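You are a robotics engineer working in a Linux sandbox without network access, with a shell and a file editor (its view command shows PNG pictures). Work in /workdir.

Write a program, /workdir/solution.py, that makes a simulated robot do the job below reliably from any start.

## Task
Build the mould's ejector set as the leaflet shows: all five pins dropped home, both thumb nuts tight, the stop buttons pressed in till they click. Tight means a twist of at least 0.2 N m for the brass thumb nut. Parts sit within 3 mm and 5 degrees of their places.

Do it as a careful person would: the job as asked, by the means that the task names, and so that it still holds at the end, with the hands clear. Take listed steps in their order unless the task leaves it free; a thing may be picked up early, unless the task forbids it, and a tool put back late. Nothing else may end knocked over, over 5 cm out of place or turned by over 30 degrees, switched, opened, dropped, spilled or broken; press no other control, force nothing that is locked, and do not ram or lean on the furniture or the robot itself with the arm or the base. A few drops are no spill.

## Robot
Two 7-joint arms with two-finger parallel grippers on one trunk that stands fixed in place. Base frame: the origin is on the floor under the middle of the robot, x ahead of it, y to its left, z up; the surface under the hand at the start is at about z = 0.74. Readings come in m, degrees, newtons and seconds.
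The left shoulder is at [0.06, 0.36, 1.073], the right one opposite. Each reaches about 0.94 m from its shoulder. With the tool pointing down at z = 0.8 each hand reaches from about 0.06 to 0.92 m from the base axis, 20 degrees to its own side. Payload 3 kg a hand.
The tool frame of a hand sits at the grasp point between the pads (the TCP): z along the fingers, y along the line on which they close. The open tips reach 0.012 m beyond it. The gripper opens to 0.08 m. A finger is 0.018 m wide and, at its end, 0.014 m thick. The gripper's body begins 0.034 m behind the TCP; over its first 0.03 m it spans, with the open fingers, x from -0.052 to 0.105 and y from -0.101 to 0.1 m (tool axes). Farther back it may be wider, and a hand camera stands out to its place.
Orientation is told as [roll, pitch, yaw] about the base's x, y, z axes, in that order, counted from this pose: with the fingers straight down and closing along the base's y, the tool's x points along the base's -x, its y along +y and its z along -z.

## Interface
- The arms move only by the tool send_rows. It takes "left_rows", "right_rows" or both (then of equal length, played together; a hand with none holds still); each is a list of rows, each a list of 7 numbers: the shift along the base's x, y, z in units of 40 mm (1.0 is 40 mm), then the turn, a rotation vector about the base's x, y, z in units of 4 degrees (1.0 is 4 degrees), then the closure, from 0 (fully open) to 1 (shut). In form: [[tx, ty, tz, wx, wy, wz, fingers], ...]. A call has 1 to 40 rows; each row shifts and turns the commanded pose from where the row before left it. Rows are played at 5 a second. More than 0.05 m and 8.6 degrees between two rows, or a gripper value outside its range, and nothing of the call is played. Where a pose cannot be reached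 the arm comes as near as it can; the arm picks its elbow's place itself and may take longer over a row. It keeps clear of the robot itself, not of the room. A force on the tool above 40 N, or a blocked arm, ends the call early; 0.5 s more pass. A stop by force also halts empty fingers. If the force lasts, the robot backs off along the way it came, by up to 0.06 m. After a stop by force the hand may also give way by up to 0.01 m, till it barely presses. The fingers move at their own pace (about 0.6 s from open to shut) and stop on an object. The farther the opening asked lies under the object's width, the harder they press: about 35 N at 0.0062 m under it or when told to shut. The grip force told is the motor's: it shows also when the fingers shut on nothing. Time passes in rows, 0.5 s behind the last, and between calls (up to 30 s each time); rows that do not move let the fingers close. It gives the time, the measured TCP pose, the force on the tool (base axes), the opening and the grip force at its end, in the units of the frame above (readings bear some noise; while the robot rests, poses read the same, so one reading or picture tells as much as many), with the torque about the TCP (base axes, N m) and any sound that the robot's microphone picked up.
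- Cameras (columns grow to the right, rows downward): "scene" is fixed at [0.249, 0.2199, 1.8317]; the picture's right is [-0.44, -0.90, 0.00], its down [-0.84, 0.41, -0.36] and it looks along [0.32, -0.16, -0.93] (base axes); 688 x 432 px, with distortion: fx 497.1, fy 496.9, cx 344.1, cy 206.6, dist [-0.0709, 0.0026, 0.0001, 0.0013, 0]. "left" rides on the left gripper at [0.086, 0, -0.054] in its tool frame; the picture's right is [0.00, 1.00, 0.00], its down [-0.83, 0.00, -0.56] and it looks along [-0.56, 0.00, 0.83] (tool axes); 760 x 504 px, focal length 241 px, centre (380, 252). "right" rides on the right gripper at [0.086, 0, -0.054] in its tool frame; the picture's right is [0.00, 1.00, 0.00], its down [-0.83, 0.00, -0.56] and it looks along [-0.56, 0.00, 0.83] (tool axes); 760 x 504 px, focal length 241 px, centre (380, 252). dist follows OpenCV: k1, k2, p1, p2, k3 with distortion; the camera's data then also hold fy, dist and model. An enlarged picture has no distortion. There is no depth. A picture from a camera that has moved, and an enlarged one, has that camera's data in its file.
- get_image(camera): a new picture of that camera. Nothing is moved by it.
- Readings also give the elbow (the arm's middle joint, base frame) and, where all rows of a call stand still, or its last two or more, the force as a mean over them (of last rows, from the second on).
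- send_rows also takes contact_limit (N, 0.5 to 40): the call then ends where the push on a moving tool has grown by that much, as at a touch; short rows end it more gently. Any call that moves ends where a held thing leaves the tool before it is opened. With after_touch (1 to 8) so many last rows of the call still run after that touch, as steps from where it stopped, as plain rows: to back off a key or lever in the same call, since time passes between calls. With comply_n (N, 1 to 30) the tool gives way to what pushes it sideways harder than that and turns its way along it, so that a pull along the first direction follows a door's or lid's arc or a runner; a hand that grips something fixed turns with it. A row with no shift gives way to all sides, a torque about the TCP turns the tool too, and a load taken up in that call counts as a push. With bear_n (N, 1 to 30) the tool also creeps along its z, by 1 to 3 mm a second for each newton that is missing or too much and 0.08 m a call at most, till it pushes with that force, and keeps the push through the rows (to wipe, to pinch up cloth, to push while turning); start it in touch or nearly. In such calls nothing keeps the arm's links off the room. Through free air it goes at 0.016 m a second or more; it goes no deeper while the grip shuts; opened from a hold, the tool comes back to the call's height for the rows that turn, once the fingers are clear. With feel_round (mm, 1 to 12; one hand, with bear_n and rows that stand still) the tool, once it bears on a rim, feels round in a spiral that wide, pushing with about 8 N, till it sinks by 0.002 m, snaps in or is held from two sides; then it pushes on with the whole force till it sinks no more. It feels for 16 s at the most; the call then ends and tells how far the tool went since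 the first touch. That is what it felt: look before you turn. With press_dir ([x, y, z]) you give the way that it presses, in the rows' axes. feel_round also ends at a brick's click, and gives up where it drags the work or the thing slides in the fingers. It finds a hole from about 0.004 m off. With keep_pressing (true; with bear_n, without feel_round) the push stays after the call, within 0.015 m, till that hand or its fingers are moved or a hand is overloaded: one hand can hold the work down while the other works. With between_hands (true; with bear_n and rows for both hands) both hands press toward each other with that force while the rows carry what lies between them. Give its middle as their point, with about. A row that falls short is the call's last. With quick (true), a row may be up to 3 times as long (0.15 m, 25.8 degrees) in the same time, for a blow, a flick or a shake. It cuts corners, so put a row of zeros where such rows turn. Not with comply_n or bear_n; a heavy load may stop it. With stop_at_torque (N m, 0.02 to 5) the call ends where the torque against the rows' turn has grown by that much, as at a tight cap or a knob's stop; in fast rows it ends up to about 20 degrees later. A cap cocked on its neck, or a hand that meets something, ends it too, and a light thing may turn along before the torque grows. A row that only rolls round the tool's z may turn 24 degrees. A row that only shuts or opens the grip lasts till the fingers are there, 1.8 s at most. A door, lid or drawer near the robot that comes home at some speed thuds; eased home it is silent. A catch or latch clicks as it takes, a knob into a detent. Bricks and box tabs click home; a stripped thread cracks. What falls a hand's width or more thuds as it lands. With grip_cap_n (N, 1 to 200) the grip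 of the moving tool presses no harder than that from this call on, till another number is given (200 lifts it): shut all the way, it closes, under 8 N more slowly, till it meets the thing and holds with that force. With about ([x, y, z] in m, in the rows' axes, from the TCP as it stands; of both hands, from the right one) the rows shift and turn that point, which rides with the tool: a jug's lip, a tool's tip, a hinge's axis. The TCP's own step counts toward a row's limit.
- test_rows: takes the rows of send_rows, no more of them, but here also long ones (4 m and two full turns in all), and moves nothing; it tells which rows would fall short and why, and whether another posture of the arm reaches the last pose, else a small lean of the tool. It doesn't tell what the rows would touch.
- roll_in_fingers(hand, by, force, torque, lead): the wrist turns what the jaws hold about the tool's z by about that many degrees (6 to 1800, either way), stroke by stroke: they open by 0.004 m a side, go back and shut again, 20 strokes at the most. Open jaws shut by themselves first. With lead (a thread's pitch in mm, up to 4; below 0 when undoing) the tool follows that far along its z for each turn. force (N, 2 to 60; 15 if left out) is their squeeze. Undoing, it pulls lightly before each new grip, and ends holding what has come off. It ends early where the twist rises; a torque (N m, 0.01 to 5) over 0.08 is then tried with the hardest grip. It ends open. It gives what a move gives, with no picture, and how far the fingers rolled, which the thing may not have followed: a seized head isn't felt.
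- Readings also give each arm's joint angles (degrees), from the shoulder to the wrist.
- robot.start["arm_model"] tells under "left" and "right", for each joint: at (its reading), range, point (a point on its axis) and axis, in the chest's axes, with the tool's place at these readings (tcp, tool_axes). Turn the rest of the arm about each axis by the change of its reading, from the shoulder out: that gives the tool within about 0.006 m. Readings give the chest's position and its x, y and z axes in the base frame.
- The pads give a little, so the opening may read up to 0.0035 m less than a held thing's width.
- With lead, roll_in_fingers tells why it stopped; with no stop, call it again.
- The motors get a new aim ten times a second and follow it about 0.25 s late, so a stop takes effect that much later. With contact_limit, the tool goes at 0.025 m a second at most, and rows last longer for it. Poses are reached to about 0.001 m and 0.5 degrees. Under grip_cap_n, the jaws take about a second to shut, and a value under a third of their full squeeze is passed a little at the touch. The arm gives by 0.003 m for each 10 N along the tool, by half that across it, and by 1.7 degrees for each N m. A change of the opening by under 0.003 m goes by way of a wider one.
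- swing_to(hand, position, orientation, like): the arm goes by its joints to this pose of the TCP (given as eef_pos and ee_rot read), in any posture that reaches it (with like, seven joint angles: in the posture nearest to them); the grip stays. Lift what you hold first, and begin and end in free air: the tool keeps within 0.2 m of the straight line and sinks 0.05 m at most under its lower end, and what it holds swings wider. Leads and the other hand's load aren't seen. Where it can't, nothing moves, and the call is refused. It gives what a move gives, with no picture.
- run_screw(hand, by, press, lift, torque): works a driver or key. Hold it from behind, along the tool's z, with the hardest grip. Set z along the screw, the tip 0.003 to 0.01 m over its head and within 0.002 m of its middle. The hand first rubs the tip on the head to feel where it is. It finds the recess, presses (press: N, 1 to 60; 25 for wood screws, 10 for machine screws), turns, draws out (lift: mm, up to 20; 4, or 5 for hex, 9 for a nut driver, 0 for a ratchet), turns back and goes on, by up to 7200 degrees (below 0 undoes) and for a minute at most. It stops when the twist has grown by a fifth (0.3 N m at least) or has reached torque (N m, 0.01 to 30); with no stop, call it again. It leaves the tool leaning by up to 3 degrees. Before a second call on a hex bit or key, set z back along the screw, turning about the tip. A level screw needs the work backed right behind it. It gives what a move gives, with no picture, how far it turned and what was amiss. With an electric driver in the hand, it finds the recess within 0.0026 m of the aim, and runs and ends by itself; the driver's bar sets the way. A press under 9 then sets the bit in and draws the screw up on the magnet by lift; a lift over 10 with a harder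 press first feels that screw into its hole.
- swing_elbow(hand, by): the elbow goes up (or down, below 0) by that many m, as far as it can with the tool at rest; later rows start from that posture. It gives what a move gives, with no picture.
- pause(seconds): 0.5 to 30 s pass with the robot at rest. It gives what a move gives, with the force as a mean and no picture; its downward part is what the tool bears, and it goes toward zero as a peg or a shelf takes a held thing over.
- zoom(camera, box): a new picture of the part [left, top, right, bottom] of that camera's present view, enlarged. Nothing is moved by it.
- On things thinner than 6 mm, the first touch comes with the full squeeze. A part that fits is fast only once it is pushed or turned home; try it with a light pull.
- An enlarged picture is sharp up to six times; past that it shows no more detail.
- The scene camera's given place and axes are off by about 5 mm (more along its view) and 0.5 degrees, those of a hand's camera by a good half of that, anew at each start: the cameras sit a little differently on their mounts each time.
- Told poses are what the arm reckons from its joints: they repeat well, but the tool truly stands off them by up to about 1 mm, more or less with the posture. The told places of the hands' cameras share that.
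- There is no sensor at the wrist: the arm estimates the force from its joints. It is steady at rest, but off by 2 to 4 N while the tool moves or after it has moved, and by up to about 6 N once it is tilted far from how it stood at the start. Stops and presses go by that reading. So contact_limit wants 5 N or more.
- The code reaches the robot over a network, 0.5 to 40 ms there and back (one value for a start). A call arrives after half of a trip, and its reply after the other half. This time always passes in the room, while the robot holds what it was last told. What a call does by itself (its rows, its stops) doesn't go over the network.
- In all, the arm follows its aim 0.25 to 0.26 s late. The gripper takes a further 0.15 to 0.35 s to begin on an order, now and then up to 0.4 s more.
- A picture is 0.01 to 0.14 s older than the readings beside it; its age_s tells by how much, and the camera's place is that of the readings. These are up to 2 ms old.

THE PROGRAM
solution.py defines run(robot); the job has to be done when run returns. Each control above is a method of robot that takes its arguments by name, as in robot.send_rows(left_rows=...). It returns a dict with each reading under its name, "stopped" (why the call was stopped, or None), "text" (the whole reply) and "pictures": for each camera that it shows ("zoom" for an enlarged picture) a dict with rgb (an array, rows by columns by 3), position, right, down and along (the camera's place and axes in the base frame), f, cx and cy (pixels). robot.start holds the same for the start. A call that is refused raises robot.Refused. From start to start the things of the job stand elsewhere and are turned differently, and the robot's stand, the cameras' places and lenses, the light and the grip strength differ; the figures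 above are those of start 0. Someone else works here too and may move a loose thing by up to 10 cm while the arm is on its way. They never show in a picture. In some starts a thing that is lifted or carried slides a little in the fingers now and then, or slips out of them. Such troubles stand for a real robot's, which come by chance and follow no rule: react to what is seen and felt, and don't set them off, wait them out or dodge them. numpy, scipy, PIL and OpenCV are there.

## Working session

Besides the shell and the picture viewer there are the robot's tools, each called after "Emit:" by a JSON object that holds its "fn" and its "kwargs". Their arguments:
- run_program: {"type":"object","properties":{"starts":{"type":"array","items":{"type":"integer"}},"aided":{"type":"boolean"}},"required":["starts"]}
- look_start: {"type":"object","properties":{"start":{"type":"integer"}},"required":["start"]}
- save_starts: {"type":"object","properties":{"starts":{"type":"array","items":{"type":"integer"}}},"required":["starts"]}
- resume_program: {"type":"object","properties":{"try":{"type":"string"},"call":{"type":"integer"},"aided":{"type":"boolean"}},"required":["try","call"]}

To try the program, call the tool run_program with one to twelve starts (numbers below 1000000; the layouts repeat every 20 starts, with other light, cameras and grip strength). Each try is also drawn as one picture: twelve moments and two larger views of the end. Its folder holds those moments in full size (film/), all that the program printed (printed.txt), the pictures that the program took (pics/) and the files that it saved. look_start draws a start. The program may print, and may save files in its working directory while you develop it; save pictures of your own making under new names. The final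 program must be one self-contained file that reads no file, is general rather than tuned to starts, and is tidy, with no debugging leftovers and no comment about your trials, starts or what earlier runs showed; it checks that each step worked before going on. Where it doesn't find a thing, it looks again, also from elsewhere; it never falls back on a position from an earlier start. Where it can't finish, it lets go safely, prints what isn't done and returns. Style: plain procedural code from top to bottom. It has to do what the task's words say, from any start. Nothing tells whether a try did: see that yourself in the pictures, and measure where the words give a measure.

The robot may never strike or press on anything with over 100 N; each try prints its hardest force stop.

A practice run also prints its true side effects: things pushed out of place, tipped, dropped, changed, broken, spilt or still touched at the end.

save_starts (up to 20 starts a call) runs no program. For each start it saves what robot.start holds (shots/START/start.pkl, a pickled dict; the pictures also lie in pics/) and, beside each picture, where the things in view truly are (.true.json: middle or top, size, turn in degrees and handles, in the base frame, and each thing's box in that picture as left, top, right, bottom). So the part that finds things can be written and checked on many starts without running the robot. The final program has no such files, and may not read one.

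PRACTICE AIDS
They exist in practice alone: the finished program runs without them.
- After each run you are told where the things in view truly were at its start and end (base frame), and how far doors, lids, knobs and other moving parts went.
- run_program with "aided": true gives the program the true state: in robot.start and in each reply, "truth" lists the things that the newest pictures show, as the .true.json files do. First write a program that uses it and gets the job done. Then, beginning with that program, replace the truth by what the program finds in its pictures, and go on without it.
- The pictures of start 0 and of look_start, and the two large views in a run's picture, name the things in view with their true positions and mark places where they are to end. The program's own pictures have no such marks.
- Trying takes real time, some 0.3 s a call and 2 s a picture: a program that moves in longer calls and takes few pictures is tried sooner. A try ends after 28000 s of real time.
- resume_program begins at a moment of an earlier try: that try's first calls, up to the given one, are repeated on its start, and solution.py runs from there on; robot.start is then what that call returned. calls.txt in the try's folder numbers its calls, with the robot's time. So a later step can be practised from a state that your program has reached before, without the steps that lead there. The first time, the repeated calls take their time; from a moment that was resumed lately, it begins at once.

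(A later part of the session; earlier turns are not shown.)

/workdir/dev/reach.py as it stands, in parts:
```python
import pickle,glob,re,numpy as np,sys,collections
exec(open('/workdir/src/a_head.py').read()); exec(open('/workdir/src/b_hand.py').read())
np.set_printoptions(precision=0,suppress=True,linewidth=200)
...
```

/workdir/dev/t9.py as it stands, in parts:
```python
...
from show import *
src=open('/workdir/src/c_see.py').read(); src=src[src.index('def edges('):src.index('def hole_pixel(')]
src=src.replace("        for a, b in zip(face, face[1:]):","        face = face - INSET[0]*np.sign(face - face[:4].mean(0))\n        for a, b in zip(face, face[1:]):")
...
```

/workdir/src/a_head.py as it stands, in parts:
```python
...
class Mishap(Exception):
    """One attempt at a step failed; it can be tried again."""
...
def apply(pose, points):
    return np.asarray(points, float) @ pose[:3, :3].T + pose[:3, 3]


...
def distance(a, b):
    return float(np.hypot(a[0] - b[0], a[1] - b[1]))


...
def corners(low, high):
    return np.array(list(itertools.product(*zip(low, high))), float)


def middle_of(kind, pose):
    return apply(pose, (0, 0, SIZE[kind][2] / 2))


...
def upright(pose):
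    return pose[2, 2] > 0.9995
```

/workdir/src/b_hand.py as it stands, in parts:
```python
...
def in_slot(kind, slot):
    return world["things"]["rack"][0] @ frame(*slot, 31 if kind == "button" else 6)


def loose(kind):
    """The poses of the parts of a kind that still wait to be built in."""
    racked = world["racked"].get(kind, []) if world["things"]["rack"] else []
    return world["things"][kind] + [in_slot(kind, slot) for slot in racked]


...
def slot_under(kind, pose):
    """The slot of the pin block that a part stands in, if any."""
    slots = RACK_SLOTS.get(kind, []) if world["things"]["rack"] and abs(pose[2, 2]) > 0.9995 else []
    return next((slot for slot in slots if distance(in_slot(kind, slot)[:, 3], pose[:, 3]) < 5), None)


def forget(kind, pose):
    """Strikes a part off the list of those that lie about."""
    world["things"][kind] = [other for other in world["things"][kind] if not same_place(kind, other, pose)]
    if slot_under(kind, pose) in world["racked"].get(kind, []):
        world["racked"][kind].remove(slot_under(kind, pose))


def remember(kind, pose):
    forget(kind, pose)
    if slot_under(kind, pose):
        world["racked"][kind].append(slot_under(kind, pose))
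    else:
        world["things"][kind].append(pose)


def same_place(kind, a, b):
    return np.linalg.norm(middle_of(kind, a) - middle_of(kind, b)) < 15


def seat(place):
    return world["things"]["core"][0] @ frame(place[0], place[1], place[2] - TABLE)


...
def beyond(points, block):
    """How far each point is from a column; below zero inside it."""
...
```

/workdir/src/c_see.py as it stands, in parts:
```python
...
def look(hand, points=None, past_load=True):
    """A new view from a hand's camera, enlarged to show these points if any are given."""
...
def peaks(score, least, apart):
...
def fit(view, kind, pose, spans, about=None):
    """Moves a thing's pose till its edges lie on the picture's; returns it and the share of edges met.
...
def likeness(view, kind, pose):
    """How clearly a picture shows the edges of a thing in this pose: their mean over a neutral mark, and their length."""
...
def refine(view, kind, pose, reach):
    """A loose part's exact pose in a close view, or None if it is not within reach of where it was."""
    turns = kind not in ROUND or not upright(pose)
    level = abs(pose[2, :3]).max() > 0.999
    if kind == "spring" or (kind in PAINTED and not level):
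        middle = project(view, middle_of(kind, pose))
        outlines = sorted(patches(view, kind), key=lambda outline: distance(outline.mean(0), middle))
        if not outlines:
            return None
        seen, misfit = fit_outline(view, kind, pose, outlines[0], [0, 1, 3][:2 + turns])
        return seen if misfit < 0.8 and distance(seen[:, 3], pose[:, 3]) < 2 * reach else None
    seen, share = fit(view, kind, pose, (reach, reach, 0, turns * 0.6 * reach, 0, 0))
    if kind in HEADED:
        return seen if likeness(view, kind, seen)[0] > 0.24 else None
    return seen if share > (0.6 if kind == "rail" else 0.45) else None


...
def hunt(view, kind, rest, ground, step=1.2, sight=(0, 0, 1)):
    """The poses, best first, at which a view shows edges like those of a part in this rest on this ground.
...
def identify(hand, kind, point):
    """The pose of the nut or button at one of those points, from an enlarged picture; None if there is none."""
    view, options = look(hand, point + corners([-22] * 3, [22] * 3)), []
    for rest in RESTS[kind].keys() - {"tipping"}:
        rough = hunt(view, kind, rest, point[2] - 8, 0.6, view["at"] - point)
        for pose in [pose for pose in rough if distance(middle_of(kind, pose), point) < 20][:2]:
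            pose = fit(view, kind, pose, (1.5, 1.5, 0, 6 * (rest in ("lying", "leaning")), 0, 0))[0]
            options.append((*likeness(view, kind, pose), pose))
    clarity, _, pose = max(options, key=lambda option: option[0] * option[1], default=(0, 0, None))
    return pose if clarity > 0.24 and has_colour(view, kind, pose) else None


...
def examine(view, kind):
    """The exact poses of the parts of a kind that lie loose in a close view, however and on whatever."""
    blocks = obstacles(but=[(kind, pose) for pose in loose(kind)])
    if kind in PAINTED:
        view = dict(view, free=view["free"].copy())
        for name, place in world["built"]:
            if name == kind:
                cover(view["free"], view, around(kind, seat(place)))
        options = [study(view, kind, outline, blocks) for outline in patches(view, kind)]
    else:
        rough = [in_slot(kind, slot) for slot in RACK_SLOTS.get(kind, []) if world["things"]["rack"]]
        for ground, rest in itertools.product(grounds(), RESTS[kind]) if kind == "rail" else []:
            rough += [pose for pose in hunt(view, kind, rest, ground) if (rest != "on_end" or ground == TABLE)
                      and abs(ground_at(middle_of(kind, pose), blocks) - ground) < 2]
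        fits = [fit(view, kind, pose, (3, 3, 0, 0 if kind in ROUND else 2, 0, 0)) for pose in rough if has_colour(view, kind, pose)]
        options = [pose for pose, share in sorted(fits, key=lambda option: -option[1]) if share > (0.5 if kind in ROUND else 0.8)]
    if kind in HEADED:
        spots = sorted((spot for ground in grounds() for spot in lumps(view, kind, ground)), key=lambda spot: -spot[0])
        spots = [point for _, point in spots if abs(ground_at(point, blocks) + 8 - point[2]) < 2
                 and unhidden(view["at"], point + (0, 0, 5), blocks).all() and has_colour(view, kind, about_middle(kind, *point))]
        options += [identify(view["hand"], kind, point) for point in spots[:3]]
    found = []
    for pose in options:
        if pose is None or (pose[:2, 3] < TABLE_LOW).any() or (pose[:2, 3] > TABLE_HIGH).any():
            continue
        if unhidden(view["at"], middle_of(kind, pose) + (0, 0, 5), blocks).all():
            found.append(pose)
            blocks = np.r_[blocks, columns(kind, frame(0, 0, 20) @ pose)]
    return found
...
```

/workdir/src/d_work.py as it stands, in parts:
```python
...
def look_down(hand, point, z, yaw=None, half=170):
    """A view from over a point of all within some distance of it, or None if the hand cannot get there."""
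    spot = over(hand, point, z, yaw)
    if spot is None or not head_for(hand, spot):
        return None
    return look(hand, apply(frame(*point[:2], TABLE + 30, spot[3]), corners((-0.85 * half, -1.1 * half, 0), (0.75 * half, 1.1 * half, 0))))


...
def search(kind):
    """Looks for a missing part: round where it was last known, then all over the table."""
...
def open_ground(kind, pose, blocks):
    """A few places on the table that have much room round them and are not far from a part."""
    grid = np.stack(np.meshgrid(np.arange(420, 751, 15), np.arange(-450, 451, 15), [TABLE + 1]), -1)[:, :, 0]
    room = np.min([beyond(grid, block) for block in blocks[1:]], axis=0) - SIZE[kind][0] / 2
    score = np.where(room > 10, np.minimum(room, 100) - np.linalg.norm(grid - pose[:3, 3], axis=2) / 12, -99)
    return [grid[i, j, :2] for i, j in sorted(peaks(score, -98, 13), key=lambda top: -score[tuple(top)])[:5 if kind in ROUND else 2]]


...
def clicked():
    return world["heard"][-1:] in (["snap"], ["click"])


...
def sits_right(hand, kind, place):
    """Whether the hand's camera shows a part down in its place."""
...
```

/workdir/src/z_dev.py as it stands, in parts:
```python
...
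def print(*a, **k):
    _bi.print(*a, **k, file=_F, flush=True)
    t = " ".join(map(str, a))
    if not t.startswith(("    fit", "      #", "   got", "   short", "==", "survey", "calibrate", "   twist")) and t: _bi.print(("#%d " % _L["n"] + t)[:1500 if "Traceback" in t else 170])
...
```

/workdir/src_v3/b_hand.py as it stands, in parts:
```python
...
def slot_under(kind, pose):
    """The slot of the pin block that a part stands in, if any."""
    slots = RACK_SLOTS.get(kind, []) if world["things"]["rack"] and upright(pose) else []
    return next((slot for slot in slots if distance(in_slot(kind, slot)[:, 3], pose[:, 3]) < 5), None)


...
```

```bash
cd /workdir; sed -n 300,600p src/d_work.py; cat src/z_dev.py; cat dev/x_slip.py dev/xs.py dev/mk.py
```

```text
    way = way_for(kind, pose, goal) or way_to_make_room(kind, pose, goal)
    take(way)
    if way["goals"]:
        set_down(way["goals"])
    return not way["goals"]


# ---------------------------------------------------------------- putting a part down or in

def measure_grip():
    """Sees how a plate or a rail lies in the fingers now; it may have slid. Round parts find their way by feel."""
    held = world["held"]
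    kind, tool = held["kind"], tool_now(held["hand"])
    if kind not in ROUND:
        view = look(held["hand"], around(kind, tool @ held["grip"], 6), past_load=False)
        seen, share = fit(view, kind, tool @ held["grip"], (7, 0.5, 7, 0.3, 7, 0.3), about=tool)
        if share > 0.4:
            held["grip"] = inverse(tool) @ seen


def holding_at(pose, rise):
    """The pose of the hand that has the held part this far over a pose."""
    return pose_of(world["held"]["hand"], frame(0, 0, rise) @ pose @ inverse(world["held"]["grip"]))


def lower(goal, high, low):
    """Lowers the held part from one height over a goal to another, feeling round for the way in where it is stopped."""
    held = world["held"]
    hand, start, end = held["hand"], holding_at(goal, high), holding_at(goal, low)[2]
    glide(hand, start)
    settle(hand, start, held["grip"][:3, 3])
    for feels in range(3):
        if feels:
            stay(hand, 3, bear_n=8, feel_round=4, press_dir=[0, 0, -1])
        if pose_now(hand)[2] > end + held["slack"] or not feels:
            glide(hand, raised(pose_now(hand), end - 3 * (low < 10)), step=4, contact_limit=8)
        print("   short", round(pose_now(hand)[2] - end, 1), bool(world["reading"]["stopped"]), world["reading"][hand + "_contact_force"])
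        if pose_now(hand)[2] < end + held["slack"]:
            return True
    return False


def let_go(hand, opening, top=TABLE):
    """Opens the fingers and raises them clear of what they held."""
    world["held"] = None
    set_opening(hand, opening)
    glide(hand, raised(pose_now(hand), max(pose_now(hand)[2] + 40, top + 25)), step=12)


def set_down(goals):
    """Stands the held part in one of these poses, on the table or in the pin block."""
    held = world["held"]
    hand, kind = held["hand"], held["kind"]
    goal = first_in_reach(hand, goals, inverse(held["grip"]), held["loose"], obstacles())
    high = clear_of_all(hand, holding_at(goal, 15))[2] - holding_at(goal, 0)[2]
    travel(hand, holding_at(goal, high))
    measure_grip()
    lower(goal, high, 0)
    let_go(hand, held["loose"], summit(kind, goal))
    world["lost_at"] = middle_of(kind, goal)
    if upright(goal) or kind not in ROUND:  # else it may roll, and has to be looked for
        remember(kind, goal)


def put_back():
    """Returns a part that is still in the hand to where it came from, or at least down onto what is under it."""
    held = world["held"]
    try:
        set_down([held["pose"]] + twins(held["kind"], held["pose"]))
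    except Mishap:
        if world["held"]:
            world["held"], world["lost_at"] = None, pose_now(held["hand"])[:3]
            glide(held["hand"], raised(pose_now(held["hand"]), TABLE), step=5, contact_limit=8)
            let_go(held["hand"], held["loose"])


def aim(hand, kind, place):
    """Measures the set from where the hand is; returns the seat at a place, or None if the set does not show there."""
    guide = HANDLING[kind]["guide"]
    goal, pose = seat(place), seat((0, 0, {"core": TABLE, "red": RED_TOP - 12, "green": RED_TOP}[guide]))
    close_up = apply(frame(*goal[:2, 3], pose[2, 3] + SIZE[guide][2], heading(goal)), corners((-45, -45, 0), (45, 45, 0)))
    seen, share = fit(look(hand, around(guide, pose, 8) if guide == "core" or kind == "green" else close_up), guide, pose, (4, 4, 1.2, 1.5, 0, 0))
    return seen @ inverse(pose) @ goal if share > 0.35 else None


def locate_set(hand):
    """Looks for the core plate anew, in case it has been moved."""
    core = world["things"]["core"][0]
    view = look_down(hand, apply(core, (0, 0, 160)), CORE_TOP + 220, half=220)
    fits = [fit(view, "core", pose, (3, 3, 0, 2, 0, 0)) for pose in (hunt(view, "core", "upright", TABLE) if view else [])]
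    seen, share = max(fits + [(core, 0.5)], key=lambda option: option[1])
    world["things"]["core"] = [turned_like(seen, core)]


def insert(place):
    """Brings the held part over its seat and lowers it till it is in; returns the seat as measured."""
    held = world["held"]
    hand, kind, high = held["hand"], held["kind"], held["entry"] + 8
    lifted = frame(0, 0, held["drop"])
    turn = inverse(lifted @ seat(place)) @ first_in_reach(hand, twins(kind, lifted @ seat(place)), inverse(held["grip"]), held["loose"], obstacles())
    spot = holding_at(seat(place) @ turn, high + 4)
    spot[2] += max(place[2] + 80 - apply(tool_of(spot), CAMERA_AT)[2], 0)
    if kind not in ROUND:  # a long part would hide the set from right over it
        tool = tool_of(spot)
        outward = tool[:2, 3] - seat((0, 0, 0))[:2, 3] if kind == "rail" else (200, 0) - tool[:2, 3]
        aside = (-55, 0, 0) if kind == "red" else (-30, (45 if kind == "rail" else 75) * np.sign(tool[:2, 1] @ outward), 0)
        spot = clear_of_all(hand, raised(pose_of(hand, tool @ frame(*aside)), spot[2] + 35))
    for _ in range(2):
        head_for(hand, spot)
        goal = aim(hand, kind, place)
        if goal is None:
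            locate_set(hand)
            goal = seat(place)
        if abs(pose_now(hand) - holding_at(goal @ turn, high)).max() > 9:
            travel(hand, holding_at(goal @ turn, high + 4))
        measure_grip()
        if lower(goal @ turn, high, held["drop"]):
            return goal
        glide(hand, raised(pose_now(hand), holding_at(goal @ turn, high + 4)[2]), step=12)
    raise Mishap("the %s does not go in" % kind)


# ---------------------------------------------------------------- tightening, pressing and checking

def sweep(hand, point):
    """The lowest and highest yaw between which the open hand can turn freely over a point."""
    points, blocks, middle = hand_points(36), obstacles(), middle_yaw(hand, point)
    yaws = middle + np.arange(-132, 133, 12)
    free = [gaps(apply(tool_of([*point, yaw, 0, 0]), points), blocks).min() > 1 for yaw in yaws]
    runs = [list(group) for is_free, group in itertools.groupby(zip(yaws, free), lambda pair: pair[1]) if is_free]
    if not runs:
        raise Trouble("there is no room to turn the nut")
    longest = max(runs, key=len)
    return longest[0][0], longest[-1][0]


def twist_rows(angle, step, closure):
    """Rows that turn the hand about its own axis; shut on a nut, it sinks with the thread."""
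    count = int(np.ceil(abs(angle) / step + 1e-6))
    return [[0, 0, (angle / 360 if closure == 1 else 0) / 40 / count, 0, 0, angle / 4 / count, closure]] * count


def resisting_twist(hand):
    """Turns the nut on in small steps; returns the greatest twist that it bore, in N m."""
    readings = []
    for opening, steps in ((36, 4), (0, 12)):
        set_opening(hand, opening)
        for _ in range(steps):
            play(hand, twist_rows(-3, 1.6, world["closure"][hand]))
            readings.append(world["reading"][hand + "_ft_torque"][2])
    print("   twist", np.array(readings))
    return max(readings[4:]) - np.mean(readings[:4])


def tighten(hand, goal):
    """Runs the nut that the hand holds on its stud down, stroke by stroke, and turns it tight."""
    world["held"] = None
    low, high = sweep(hand, apply(goal, (0, 0, 22)))
    turned, due = 0.0, False
    if abs(pose_now(hand)[4]) > 3:
        let_go(hand, 36)
        travel(hand, np.array([*apply(goal, (0, 0, 45)), high, 0, 0]))
    elif pose_now(hand)[3] > low + 20:
        turned = pose_now(hand)[3] - low
        play(hand, twist_rows(-turned, 12, 1), stop_at_torque=0.4)
    while turned < 2 * NUT_TURN:
        world["closure"][hand] = closure = 1 - 36 / 80
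        play(hand, [[0] * 6 + [closure]] * 2 + twist_rows(high - pose_now(hand)[3], 23, closure))
        start = np.array([*apply(goal, (0, 0, 16 + max(NUT_TURN - turned, 0) / 360)), high, 0, 0])
        if abs(pose_now(hand) - start).max() > 1.2:
            glide(hand, start, step=8)
            settle(hand, start, within=0.6)
        tight = due and resisting_twist(hand) >= 0.2
        set_opening(hand, 0)
        if opening_now(hand) < 15:
            world["lost_at"] = goal[:3, 3]
            let_go(hand, 36)
            raise Mishap("the nut is not on its stud")
        left = pose_now(hand)[3] - low
        if tight:
            play(hand, twist_rows(-left, 8, 1))
            return
        play(hand, twist_rows(-(left if due else min(left, NUT_TURN + 25 - turned)), 23, 1), stop_at_torque=0.4)
        turned += high - pose_now(hand)[3]
        due = turned > NUT_TURN
    raise Trouble("the nut does not come tight")


def clicked():
    return world["heard"][-1:] in (["snap"], ["click"])


def press(hand):
    """Presses on the button under the hand, harder and harder, till it clicks."""
    for force in (14, 22, 32):
        if not clicked():
            stay(hand, 8, bear_n=force)


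def push_home(hand, kind, place):
    """Pushes a part down with the fingertips; astride the post, if it is a spring."""
    opening, top = 13 * (kind == "spring"), apply(seat(place), (0, 0, SIZE[kind][2] + 15))
    poses = [frame(*top, yaw) for yaw in range(0, 360, 10)]
    pose = pose_of(hand, first_in_reach(hand, poses, DOWN, opening, obstacles(also=[(kind, seat(place))])) @ DOWN)
    glide(hand, raised(pose_now(hand), top[2] + 70))
    set_opening(hand, opening)
    travel(hand, raised(pose, top[2] + 70))
    glide(hand, raised(pose, top[2] - 5), step=5, contact_limit=10)
    if kind == "button" and pose_now(hand)[2] < top[2] + 4:
        press(hand)
    glide(hand, raised(pose_now(hand), top[2] + 50), step=12)
    set_opening(hand, 40)


def sits_right(hand, kind, place):
    """Whether the hand's camera shows a part down in its place."""
    goal = seat(place)
    view = look(hand, around(kind, goal, 15))
    if kind == "spring":
        fits = [fit_outline(view, kind, goal, outline, [0, 1, 2]) for outline in patches(view, kind)]
        print("   twist check", kind, [((seen - goal)[:3, 3], round(misfit, 2)) for seen, misfit in fits])
        return any(misfit < 0.8 and abs(seen - goal)[:3, 3].max() < 4 for seen, misfit in fits)
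    seen, share = fit(view, kind, goal, (3, 3, 0, 0 if kind in ROUND else 1, 0, 0))
    print("   twist check", kind, (seen - goal)[:3, 3], round(share, 2), has_colour(view, kind, seen))
    return share > 0.35 and distance(seen[:, 3], goal[:, 3]) < 2.5 and has_colour(view, kind, seen)


def check(hand, kind, place):
    """Makes sure that a part is home, with a push if need be. A part that has got away is a mishap."""
    if (kind != "button" or clicked()) and sits_right(hand, kind, place):
        return
    print("CHECK FAILED", kind)
    if kind != "nut":
        push_home(hand, kind, place)
    known = loose(kind)
    view = look_down(hand, apply(seat(place), (0, 0, 100)), CORE_TOP + 190)
    for pose in examine(view, kind) if view else []:
        if not any(same_place(kind, pose, other) for other in known) and np.linalg.norm(middle_of(kind, pose) - middle_of(kind, seat(place))) > 6:
            remember(kind, pose)
            raise Mishap("the %s is not in its place" % kind)


# ---------------------------------------------------------------- the job

def build(kind, place):
    """One step of the leaflet, tried again after each mishap."""
    for _ in range(12):
        try:
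            if kind == "red" and any(shut_in(rail, STEPS[:-2]) for rail in loose("rail")):
                fetch("rail", None)
                continue
            if not fetch(kind, seat(place)):
                continue
            held, world["heard"] = world["held"], []
            goal = insert(place)
            if kind == "nut":
                tighten(held["hand"], goal)
            if kind == "button" and lean(tool_now(held["hand"])) < 5:
                press(held["hand"])
            let_go(held["hand"], held["loose"])
            check(held["hand"], kind, place)
            world["built"].append((kind, place))
            return
        except Mishap as mishap:
            print("Trying again:", mishap)
            if world["held"]:
                put_back()
    raise Trouble("the %s could not be put in" % kind)


def start(robot):
    world.clear()
    world.update(robot=robot, reading=robot.start, held=None, busy="right", built=[], balance={}, heard=[], failed=[],
                 lost_at=np.array([540.0, 0.0, TABLE]), things={kind: [] for kind in SIZE},
                 racked={kind: list(slots) for kind, slots in RACK_SLOTS.items()},
                 closure={hand: 0.0 for hand in HANDS}, correction={hand: np.zeros(6) for hand in HANDS})


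def run(robot):
    start(robot)
    try:
        survey()
        for hand in HANDS:
            calibrate(hand)
        if not loose("rack"):
            search("rack")
        for kind, place in STEPS:
            build(kind, place)
    except (Trouble, robot.Refused) as trouble:
        if world["held"]:
            put_back()
        print("Stopped: %s. Not built in: %s." % (trouble, ", ".join(step[0] for step in STEPS if step not in world["built"])))
    park(world["busy"])


# ================= development harness
import pickle as _pk, time as _time, traceback as _tb, copy as _copy
np.set_printoptions(precision=2, suppress=True, linewidth=170)
import builtins as _bi
_F = open("detail.txt", "w")
def print(*a, **k):
    _bi.print(*a, **k, file=_F, flush=True)
    t = " ".join(map(str, a))
    if not t.startswith(("    fit", "      #", "   got", "   short", "==", "survey", "calibrate", "   twist")) and t: _bi.print(("#%d " % _L["n"] + t)[:1500 if "Traceback" in t else 170])
_L = {"n": 0, "log": [], "snap": {}}
class _Robot:
    def __init__(s, r): s.r = r; s.start = r.start; s.Refused = r.Refused
    def __getattr__(s, name):
        def call(**k):
            _L["n"] += 1
            t0 = _time.time()
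            out = getattr(s.r, name)(**k)
            _L.setdefault("wall", []).append((_L["n"], name, t0, _time.time(), out.get("clock")))
            extra = [l for l in out["text"].split("\n") if not l.startswith(("left", "right", "chest", "clock")) and l.strip()]
            if name in ("send_rows", "roll_in_fingers") and extra and not (len(extra) == 1 and "contact_limit" in k and "as much as was asked" in extra[0]):
                print("      #%d" % _L["n"], name, " | ".join(extra)[:260])
            _L["log"].append(("call", _L["n"], name, {a: b for a, b in k.items() if "rows" not in a}, {a: b for a, b in out.items() if a not in ("pictures", "arm_model")}))
            return out
        return call
_develop = develop
def develop(hand, picture, tool, opening):
    v = _develop(hand, picture, tool, opening); v["n"] = _L["n"]
    _L["log"].append(("view", _L["n"], hand, {k: x for k, x in picture.items() if k != "rgb"}, tool, opening, world["correction"][hand].copy(), world["balance"][hand]))
    return v
_fit = fit
def fit(view, kind, pose, spans, about=None):
    t = _time.process_time(); out, share = _fit(view, kind, pose, spans, about)
    A = frame(*pose[:3, 3]) if about is None else about
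    D = inverse(A) @ out @ inverse(pose) @ A
    if kind != "hole" and not _L.get("quiet"):
        print("    fit #%d %s%s" % (view["n"], kind, "" if about is None else " held"), D[:3, 3], Rotation.from_matrix(D[:3, :3]).as_euler("xyz", degrees=True), "share %.2f" % share, out[:3, 3].round(1), "%.1fs" % (_time.process_time() - t))
    if not _L.get("quiet"): _L["log"].append(("fit", view["n"], kind, pose, spans, about, (), out, share))
    return out, share
_calibrate = calibrate
def calibrate(hand):
    s = _calibrate(hand); print("calibrate", hand, s.x, "rms %.2f" % np.sqrt((s.fun[6:] ** 2).mean()), len(s.fun[6:]) // 2); return s
_survey = survey
def survey(*a, **k):
    _survey(*a, **k); print("survey #%d" % _L["n"], {k: [(*p[:2, 3].round().astype(int).tolist(), round(heading(p))) for p in v] for k, v in world["things"].items() if v})
_build = build
def build(kind, place):
    _L["snap"][_L["n"]] = _copy.deepcopy({k: v for k, v in world.items() if k not in ("robot", "reading")})
    print("== %s %s  #%d t=%.0f" % (kind, place, _L["n"], world["reading"]["clock"])); return _build(kind, place)
_take = take
def take(way):
    print("   got plan #%d" % _L["n"], way["kind"], way["hand"], "rest", rest_of(way["kind"], way["pose"]), middle_of(way["kind"], way["pose"]).round(), "cost %.0f" % way["cost"], "aside" if way["goals"] else "")
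    _take(way); print("   got #%d" % _L["n"], way["hand"], pose_now(way["hand"]).round(1), "w %.1f" % opening_now(way["hand"]))
_refine = refine
def refine(view, kind, pose, reach):
    out = _refine(view, kind, pose, reach)
    if kind == "spring" or out is None: print("    fit #%d refine" % view["n"], kind, None if out is None else (out - pose)[:3, 3])
    return out
_examine = examine
def examine(view, kind):
    out = _examine(view, kind); print("    fit #%d examine" % view["n"], kind, [(rest_of(kind, p), middle_of(kind, p).round(), abs(p[2, :3]).max().round(3)) for p in out]); return out
_identify = identify
def identify(hand, kind, point):
    _L["quiet"] = True; out = _identify(hand, kind, point); _L["quiet"] = False
    _L["log"].append(("identify", _L["n"], kind, point, out, _copy.deepcopy({k: v for k, v in world.items() if k not in ("robot", "reading")})))
    print("    fit #%d identify" % _L["n"], kind, point.round(), None if out is None else (rest_of(kind, out), middle_of(kind, out).round())); return out
_search = search
def search(kind):
    _L["snap"][_L["n"]] = _copy.deepcopy({k: v for k, v in world.items() if k not in ("robot", "reading")})
    print("   search #%d" % _L["n"], kind, world["lost_at"].round()); _search(kind); print("   found #%d" % _L["n"], [(rest_of(kind, p), middle_of(kind, p).round()) for p in loose(kind)])
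_run = run
_RESUME = None
def run(robot):
    global start, survey, calibrate, STEPS
    if _RESUME:
        _start, _s, _c = start, survey, calibrate
        def start(r):
            _start(r); world.update(_pk.loads(_RESUME[1])); _L["n"] = _RESUME[0]
        def survey(*a, **k):
            globals()["survey"] = _s
        def calibrate(h): pass
        STEPS = [s for s in STEPS if s not in _pk.loads(_RESUME[1])["built"]]
    try:
        _run(_Robot(robot))
    except Exception:
        print(_tb.format_exc())
    finally:
        _pk.dump(_L, open("log.pkl", "wb"))
    print("calls", _L["n"], "cpu %.0f" % _time.process_time(), "built", len(world["built"]))
    print(("." * 99 + "\n") * 0, end="")

# ---- experiment: parts are let fall on their way
_KINDS, _DROPS = __KINDS__, __DROPS__
STEPS = [s for s in STEPS if s[0] in _KINDS]
_X = {"armed": None, "done": [], "step": None}
_take2, _play, _build2, _check = take, play, build, check
def take(way):
    _take2(way)
    n = _X["done"].count(_X["step"])
    if way["kind"] in _DROPS and way["kind"] == _X["step"][0] and not way["goals"] and upright(way["pose"]) and n < (2 if way["kind"] in HEADED else 1) and not _X.get(_X["step"]):
        rng = _X.setdefault("rng", np.random.default_rng(int(abs(world["things"]["core"][0][0, 3]) * 100) + __SEED__))
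        _X["done"].append(_X["step"]); _X["armed"] = int(rng.integers(1, 10))
    if not upright(way["pose"]): _X[_X["step"]] = True
def play(hand, rows, **options):
    if _X["armed"] is not None and world["held"] and len(rows) > 3:
        if _X["armed"] >= len(rows) - 1 and pose_now(hand)[2] < 860:
            _X["armed"] = 0
        k = min(_X["armed"], len(rows) - 1); _X["armed"] = None
        held, world["held"] = world["held"], None; before = tool_now(hand)[:3, 3]
        c = max(1 - (held["width"] + 16) / 80, 0)
        _play(hand, rows[:k] + [r[:6] + [c] for r in rows[k:k + 4]], **options); world["closure"][hand] = c
        world["lost_at"] = (tool_now(hand)[:3, 3] + before) / 2
        print("DROP", held["kind"], before.round(), tool_now(hand)[:3, 3].round())
        raise Mishap("dropped")
    return _play(hand, rows, **options)
def build(kind, place):
    _X["step"] = (kind, place)
    if _X.get("skip") and kind != "rail": return
    try:
        _build2(kind, place)
    except Trouble as t:
        print("TROUBLE", t)
        if world["held"]: put_back()
        _X["skip"] = _X.get("skip") or kind in ("spring", "red", "green")
        STEPS.remove((kind, place)); STEPS.insert(0, ("leaflet", (0, 0, 0)))
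"""xs.py SEED kinds,.. drops,..: appends the slip experiment to solution.py"""
import sys
s=open('/workdir/dev/x_slip.py').read().replace('__SEED__',sys.argv[1]).replace('__KINDS__',repr(tuple(sys.argv[2].split(',')))).replace('__DROPS__',repr(tuple(sys.argv[3].split(','))))
open('/workdir/solution.py','a').write(s)
"""mk.py [final | RUN CALL]: writes solution.py from src/"""
import glob,sys,pickle
fs=sorted(glob.glob('/workdir/src/[a-y]_*.py'))
s=''.join(open(f).read() for f in fs)
if sys.argv[1:]!=['final']:
    z=open('/workdir/src/z_dev.py').read()
    if len(sys.argv)>2:
        L=pickle.load(open(f'/workdir/runs/{sys.argv[1]}/log.pkl','rb')); n=int(sys.argv[2])
        z=z.replace('_RESUME = None','_RESUME = (%d, %r)'%(n,pickle.dumps(L['snap'][n])))
    s+=z
open('/workdir/solution.py','w').write(s)
compile(s,'solution.py','exec')
```

```bash
cd /workdir; cp -r src src_v4 && python3 - <<'EOF'
import re
def sub(f, a, b):
    s = open(f).read(); assert s.count(a) == 1, (f, a, s.count(a)); open(f, 'w').write(s.replace(a, b))
C, D, B = 'src/c_see.py', 'src/d_work.py', 'src/b_hand.py'
sub(C, '''        return seen if likeness(view, kind, seen)[0] > 0.24 else None
''', '''        return seen if share > 0.6 or likeness(view, kind, seen)[0] > 0.2 else None
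''')
sub(C, '''    """The pose of the nut or button at one of those points, from an enlarged picture; None if there is none."""
    view, options = look(hand, point + corners([-22] * 3, [22] * 3)), []
    for rest in RESTS[kind].keys() - {"tipping"}:
        rough = hunt(view, kind, rest, point[2] - 8, 0.6, view["at"] - point)
        for pose in [pose for pose in rough if distance(middle_of(kind, pose), point) < 20][:2]:
            pose = fit(view, kind, pose, (1.5, 1.5, 0, 6 * (rest in ("lying", "leaning")), 0, 0))[0]
            options.append((*likeness(view, kind, pose), pose))
''', '''    """The pose of the nut or button at one of those points, from an enlarged picture; None if there is none."""
    view, options = look(hand, point + corners([-22] * 3, [22] * 3)), []
    guesses = [hunt(view, kind, rest, point[2] - 8, 0.6, view["at"] - point) for rest in RESTS[kind] if rest != "tipping"]
    guesses.append(slots_for(kind) + [seat(place) for name, place in STEPS if name == kind])
    for poses in guesses:
        for pose in [pose for pose in poses if distance(middle_of(kind, pose), point) < 20][:2]:
            pose = fit(view, kind, pose, (1.5, 1.5, 0, 6 * (abs(pose[2, 2]) < 0.99), 0, 0))[0]
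            options.append((*likeness(view, kind, pose), pose))
''')
sub(C, '''        rough = [in_slot(kind, slot) for slot in RACK_SLOTS.get(kind, []) if world["things"]["rack"]]
''', '''        rough = slots_for(kind)
''')
sub(C, 'for point in spots[:3]]', 'for point in spots[:4]]')
sub(B, '''def loose(kind):
''', '''def slots_for(kind):
    """The poses that parts of a kind can have in the pin block."""
    return [in_slot(kind, slot) for slot in RACK_SLOTS.get(kind, []) if world["things"]["rack"]]


def loose(kind):
''')
sub(B, '''if world["things"]["rack"] and abs(pose[2, 2]) > 0.9995 else []''', '''if world["things"]["rack"] and upright(pose) else []''')
sub(D, '''    grid = np.stack(np.meshgrid(np.arange(420, 751, 15), np.arange(-450, 451, 15), [TABLE + 1]), -1)[:, :, 0]
    room = np.min([beyond(grid, block) for block in blocks[1:]], axis=0) - SIZE[kind][0] / 2
    score = np.where(room > 10, np.minimum(room, 100) - np.linalg.norm(grid - pose[:3, 3], axis=2) / 12, -99)
    return [grid[i, j, :2] for i, j in sorted(peaks(score, -98, 13), key=lambda top: -score[tuple(top)])[:5 if kind in ROUND else 2]]
''', '''    grid = np.array(list(itertools.product(range(420, 751, 15), range(-450, 451, 15), [TABLE + 1])))
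    room = np.min([beyond(grid, block) for block in blocks[1:]], axis=0) - SIZE[kind][0] / 2
    score = np.minimum(room, 120) - np.linalg.norm(grid - pose[:3, 3], axis=1) / 12
    places = []
    for k in np.argsort(-score):
        if room[k] > 10 and all(distance(grid[k], other) > 100 for other in places):
            places.append(grid[k, :2])
    return places[:6 if kind in ROUND else 3]
''')
sub(D, '''    known = loose(kind)
    view = look_down(hand, apply(seat(place), (0, 0, 100)), CORE_TOP + 190)
    for pose in examine(view, kind) if view else []:
        if not any(same_place(kind, pose, other) for other in known) and np.linalg.norm(middle_of(kind, pose) - middle_of(kind, seat(place))) > 6:
            remember(kind, pose)
            raise Mishap("the %s is not in its place" % kind)
''', '''    if clicked() if kind == "button" else sits_right(hand, kind, place):
        return
    count, world["lost_at"] = len(loose(kind)), middle_of(kind, seat(place))
    search(kind)
    for pose in loose(kind):
        if np.linalg.norm(middle_of(kind, pose) - world["lost_at"]) < 6:
            forget(kind, pose)
    if len(loose(kind)) > count:
        raise Mishap("the %s is not in its place" % kind)
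    print("Not sure that the %s is home." % kind)
''')
EOF
cat dev/t19.py; cat dev/t27.py; cat dev/t11.py; ls dev
```

```text
from idlib import *
import solution as S
from multiprocessing import Pool
cv2.setNumThreads(1)
def one(i):
    d=D[i]; view=use(d); kind=d['kind']; point=d['point']; options=[]; t0=time.time()
    for rest in RESTS[kind].keys() - {"tipping"}:
        rough = hunt(view, kind, rest, point[2] - 8, 0.6, view["at"] - point)
        for pose in [pose for pose in rough if distance(middle_of(kind, pose), point) < 20][:2]:
            pose = fit(view, kind, pose, (1.5, 1.5, 0, 6 * (rest in ("lying", "leaning")), 0, 0))[0]
            options.append((*likeness(view, kind, pose), pose))
    sc, share, pose = max(options, key=lambda option: option[0], default=(0, 0, None))
    return sc,share,pose,pose is not None and has_colour(view,kind,pose),time.time()-t0
if __name__=='__main__':
    with Pool(2) as P: R=P.map(one,range(len(D)))
    print(np.percentile([r[-1] for r in R],[50,100])); pickle.dump(R,open('/tmp/idr2.pkl','wb'))
    P=[];N=[]
    for i,(d,(sc,sh,p,col,_)) in enumerate(zip(D,R)):
        t=truth_rest(d); rest='none' if p is None else rest_of(d['kind'],p)
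        if t in('slot','other'): print('slot/other',i,t,rest,round(sh,2)) if sh>.6 else 0; continue
        if t!='none' and rest!=t: print('WRONG',i,t,rest,round(sh,2))
        (N if t=='none' else P).append((sh,i,rest,p,t,col))
    P.sort(key=lambda x:x[0]); N.sort(key=lambda x:-x[0])
    def uniq(L,n):
        seen=set(); out=[]
        for x in L:
            d=D[x[1]]; k=(d['run'],tuple(np.round(d['point']/25)))
            if k not in seen: seen.add(k); out.append(x)
        return out[:n]
    B=uniq(P,16)+uniq(N,16)
    mont([crop(D[i],p,190) for m,i,rest,p,t,c in B],8,'/workdir/pics/m.png',1.0,['%d %s %s>%s %.2f %d'%(i,D[i]['kind'][0],t[:2],rest[:2],m,c) for m,i,rest,p,t,c in B])
    print('colour fails',[x[1] for x in P if not x[5]])
from t3 import *
cs=[a.split(':') for a in sys.argv[1:]]; ims=[];lab=[]
for run,n in cs:
    run=run.replace('s','_start'); n=int(n); L=load(run); setworld(L,n); v=getview(run,L,n)
    e=[e for e in L['log'] if e[0]=='fit' and e[1]==n and e[2] in HEADED][0]; kind=e[2]; p=e[7]; remember(kind,e[3])
    pts=apply(p,edges(kind,p,v['at'])[0]); sh=unhidden(v['at'],pts,obstacles(but=[(kind,o) for o in loose(kind)]))
    lk=likeness(v,kind,p)[0]
    print(run,n,'likeness %.2f'%lk,'unhidden %.2f'%sh.mean(),'sight %.2f'%in_sight(v,pts).mean(),'px/mm %.1f'%(v['f']/np.linalg.norm(p[:3,3]-v['at'])),'zoom %.1f'%(v['f']/241),(truth_near(L,n,kind,p[:,3]) or {}).get('tilt'))
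    im=(255*(np.clip(v['rgb'],0,255)/255)**0.65).astype(np.uint8); draw(im,v,kind,p,(0,255,255),1.0)
    q=project(v,middle_of(kind,p)); r=int(26*v['f']/np.linalg.norm(p[:3,3]-v['at']))
    ims.append(cv2.resize(cv2.getRectSubPix(im,(2*r,2*r),(float(q[0]),float(q[1]))),(300,300),interpolation=cv2.INTER_AREA)); lab.append('%s %d %.2f'%(run[9:],n,lk))
mont(ims,5,'/workdir/pics/m.png',1.0,lab)
"""feasibility for parts moved at random by up to 100 mm (mode m) or dropped on the way (mode d)"""
import sys; sys.path.insert(0,'/workdir/dev')
from t5 import *
import copy,collections
from multiprocessing import Pool
snaps=pickle.load(open('/workdir/dev/layouts.pkl','rb'))
def case(a):
    kind,n,rest,mode,s,k=a; rng=np.random.default_rng(s*100+k)
    layout(s); world['things']=copy.deepcopy(snaps[s]['things']); world['built']=STEPS[:n]
    for kk,_ in STEPS[:n]: world['things'][kk]=[]; world['racked'][kk]=[]
    p0=loose(kind)[k%len(loose(kind))]; forget(kind,p0); core=world['things']['core'][0]
    for _ in range(200):
        if mode=='m': a=rng.uniform(0,6.28); c=p0[:2,3]+rng.uniform(50,100)*np.array([np.cos(a),np.sin(a)]); yaw=heading(p0)+rng.uniform(-20,20)
        else: c=p0[:2,3]+(core[:2,3]-p0[:2,3])*rng.uniform(0,.9)+rng.normal(0,25,2); yaw=rng.uniform(0,360)
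        p=resting(kind,rest,*c,TABLE,yaw)
        if gaps(apply(p,box_points(*bounds(kind),8)),obstacles()[1:]).min()>(5 if mode=='m' else 1): break
    seq=[]; remember(kind,p); gap=gaps(apply(p,box_points(*bounds(kind),8)),obstacles([(kind,p)])[1:]).min()
    for it in range(5):
        try: w=way_for(kind,p,seat(STEPS[n][1])) or way_to_make_room(kind,p,seat(STEPS[n][1]))
        except Trouble: seq.append('X'); break
        if not w['goals']: seq.append('in'); break
        goal=ranked(w['hand'],w['goals'],w['tool'],w['loose'],obstacles([(w['kind'],w['pose'])]))[0][1]
        mine=w['kind']==kind and same_place(kind,w['pose'],p)
        if rest_of(w['kind'],goal)=='tipping': goal=resting(kind,'lying',*middle_of(kind,goal)[:2],TABLE,np.degrees(np.arctan2(goal[1,2],goal[0,2]))+rng.normal(0,15))
        forget(w['kind'],w['pose']); remember(w['kind'],goal)
        if mine: p=goal
        seq.append(rest_of(kind,goal) if mine else 'other')
    return ' '.join(seq),(s,k,round(gap),tuple(np.round(c).astype(int).tolist()))
if __name__=='__main__':
  with Pool(2) as P:
    for spec in sys.argv[2:]:
        kind,rest,mode=spec.split(':'); n=[s[0] for s in STEPS].index(kind); t0=time.time()
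        R=P.map(case,[(kind,n,rest,mode,s,k) for s in sorted(snaps) for k in range(int(sys.argv[1]))])
        print(spec,collections.Counter(r[0] for r in R).most_common(),'%.0fs'%(time.time()-t0)); print('    ',[r for r in R if 'X' in r[0] and r[1][2]>20 or len(r[0].split())>3],flush=True)
ba.py
ba2.py
ba3.py
calR.pkl
calls.py
crops.py
ex.py
f.sh
hand.py
idlib.py
lay.py
layouts.pkl
lib0.py
lib1.py
mask.py
mk.py
mkid.py
mont.py
multi.py
nut.py
nut2.py
nut3.py
pts.py
raw.py
reach.pkl
reach.py
show.py
slips.py
t1.py
t10.py
t11.py
t12.py
t13.py
t14.py
t15.py
t16.py
t17.py
t18.py
t19.py
t2.py
t20.py
t21.py
t22.py
t23.py
t24.py
t25.py
t26.py
t27.py
t28.py
t3.py
t4.py
t5.py
t6.py
t7.py
t8.py
t9.py
truth.py
why.py
x_btn.py
x_drop.py
x_feel.py
x_nut.py
x_slip.py
xs.py
```

```bash
cd /workdir; cat dev/idlib.py dev/mkid.py; sed -n 1,60p dev/t3.py; ls runs | tail -30
```

```text
import sys; sys.path.insert(0,'/workdir/dev')
from t3 import *
import copy,collections
D=pickle.load(open('/tmp/id.pkl','rb'))
def use(d):
    world.update(copy.deepcopy(d['world'])); v=dict(d['view']); v['rgb']=v['rgb'].astype(np.float32); v['free']=v['free'].astype(np.float32); return v
def truth_rest(d):
    t=d['truth']
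    if t is None: return 'none'
    if d['kind']=='button' and abs(t['centre'][2]-0.780)<0.002: return 'slot'
    if abs(1000*t['centre'][2]-d['point'][2])>6: return 'other'
    return 'upright' if t['tilt']<10 else 'on_head' if t['tilt']>170 else 'lying' if t['tilt']>80 else 'leaning'
def crop(d,pose=None,size=200):
    v=use(d); im=(255*(np.clip(v['rgb'],0,255)/255)**0.65).astype(np.uint8)
    if pose is not None: draw(im,v,d['kind'],pose,(0,255,255),1.5)
    p=project(v,d['point']); r=int(24*v['f']/((d['point']-v['at'])@v['axes'][2]))
    return cv2.resize(cv2.getRectSubPix(im,(2*r,2*r),(float(p[0]),float(p[1]))),(size,size),interpolation=cv2.INTER_AREA)
if __name__=='__main__':
    C=collections.Counter((d['kind'],truth_rest(d),'none' if d['out'] is None else rest_of(d['kind'],d['out'])) for d in D)
    for k in sorted(C): print(k,C[k])
    bad=[(i,d) for i,d in enumerate(D) if truth_rest(d) not in('slot',) and truth_rest(d)!=('none' if d['out'] is None else rest_of(d['kind'],d['out']))]
    seen=set(); B=[]
    for i,d in bad:
        k=(d['run'],tuple(np.round(d['point']/25)))
        if k not in seen: seen.add(k); B.append((i,d))
    B=B[:56]
    mont([crop(d,d['out'],190) for i,d in B],8,'/workdir/pics/m.png',1.0,['%d %s>%s'%(i,truth_rest(d)[:4],'none' if d['out'] is None else rest_of(d['kind'],d['out'])[:4]) for i,d in B])
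"""collects the identify zooms with their truth"""
import sys; sys.path.insert(0,'/workdir/dev')
from t3 import *
import copy,os
D=[]
for run in sorted(r for g in sys.argv[1:] for r in glob.glob('/workdir/runs/'+g)):
    run=run.split('/')[-1]; L=load(run)
    for e in L['log']:
        if e[0]=='identify':
            _,n,kind,point,out,w=e; world.update(copy.deepcopy(w)); v=getview(run,L,n)
            T=[t for c in L['log'] if c[0]=='call' and c[1]==n for t in c[4].get('truth',[]) if NAME[kind] in t['name']]
            q=project(v,point); T=[t for t in T if np.linalg.norm(project(v,1000*np.array(t['centre']))-q)<14*v['f']/np.linalg.norm(point-v['at'])]
            v['rgb']=v['rgb'].astype(np.float16); v['free']=v['free'].astype(np.uint8); v['raw']={k:x for k,x in v['raw'].items() if k!='rgb'}
            D.append(dict(run=run,n=n,kind=kind,point=point,out=out,world=w,view=v,truth=T[0] if T else None))
pickle.dump(D,open('/tmp/id.pkl','wb')); print(len(D))
"""refine on the old inspect / pre-grasp views, against the truth"""
import sys,time,collections; sys.path.insert(0,'/workdir/dev')
from show import *
NAME={'spring':'spring','nut':'nut','red':'red','green':'green','rail':'rail','pin':'ejector','sprue':'sprue','button':'button','core':'core'}
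def truth_near(L,n,kind,p):
    T=[t for e in L['log'] if e[0]=='call' and e[1]==n for t in e[4].get('truth',[]) if NAME[kind] in t['name']]
    T.sort(key=lambda t:distance(1000*np.array(t['centre']),p)); return T[0] if T else None
def setworld(L,n):
    k=max(k for k in L['snap'] if k<=n); import copy
    world.update(copy.deepcopy(L['snap'][k])); world.update(failed=[],upset=False,held=None)
if __name__=='__main__':
  kinds=sys.argv[1].split(',')
  for run in sorted(glob.glob('/workdir/runs/024_*')):
    run=run.split('/')[-1]; L=load(run)
    for e in L['log']:
        if e[0]=='fit' and e[2] in kinds and e[5] is None and e[4][2]==0 and e[1]>min(L['snap']):
            setworld(L,e[1]); v=getview(run,L,e[1]); kind=e[2]; t=truth_near(L,e[1],kind,e[3][:,3])
            if kind=='spring':
                middle=project(v,middle_of(kind,e[3])); o=sorted(patches(v,kind),key=lambda o:distance(o.mean(0),middle))
                if not o: print(run,e[1],'no patch'); continue
                p,m=fit_outline(v,kind,e[3],o[0],[0,1]); s=study(v,kind,o[0],obstacles(but=[(kind,q) for q in loose(kind)]))
                print(run,e[1],e[4][0],'misfit %.2f'%m,'err',p[:2,3]-1000*np.array(t['centre'][:2]),'old',e[7][:2,3]-1000*np.array(t['centre'][:2]),t['tilt'],None if s is None else (rest_of(kind,s),middle_of(kind,s)))
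            else:
                p,sh=fit(v,kind,e[3],e[4]); print(run,e[1],kind,e[4][0],'share %.2f old %.2f'%(sh,e[8]),'err',p[:2,3]-1000*np.array(t['centre'][:2]),'old',e[7][:2,3]-1000*np.array(t['centre'][:2]))
031_start5
031_start6
031_start7
031_start8
031_start9
032_start0
032_start1
032_start10
032_start11
032_start2
032_start3
032_start4
032_start5
032_start6
032_start7
032_start8
032_start9
033_start0
033_start1
033_start10
033_start11
033_start2
033_start3
033_start4
033_start5
033_start6
033_start7
033_start8
033_start9
034_start0
```

```bash
cd /workdir; python3 dev/mk.py final; OMP_NUM_THREADS=1 timeout 550 python3 dev/t11.py 2 nut:on_head:d button:on_head:d rail:lying:d red:upright:m 2>&1 | cut -c1-400
```

```text
nut:on_head:d [('lying in', 28), ('on_head lying in', 11), ('X', 1)] 27s
     []
button:on_head:d [('on_head lying in', 19), ('lying in', 11), ('X', 9), ('on_head lying lying lying lying', 1)] 63s
     [('on_head lying lying lying lying', (8, 1, 20, (677, -98)))]
rail:lying:d [('on_end upright in', 33), ('X', 5), ('other on_end upright in', 1), ('on_end on_end upright in', 1)] 7s
     [('X', (0, 0, 99, (505, 270))), ('X', (7, 0, 26, (468, 92))), ('other on_end upright in', (7, 1, 10, (407, 217))), ('X', (8, 0, 27, (647, 228))), ('X', (11, 1, 26, (666, 154))), ('on_end on_end upright in', (15, 1, 99, (640, 347))), ('X', (18, 0, 27, (581, 52)))]
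red:upright:m [('in', 39), ('X', 1)] 1s
     []
```

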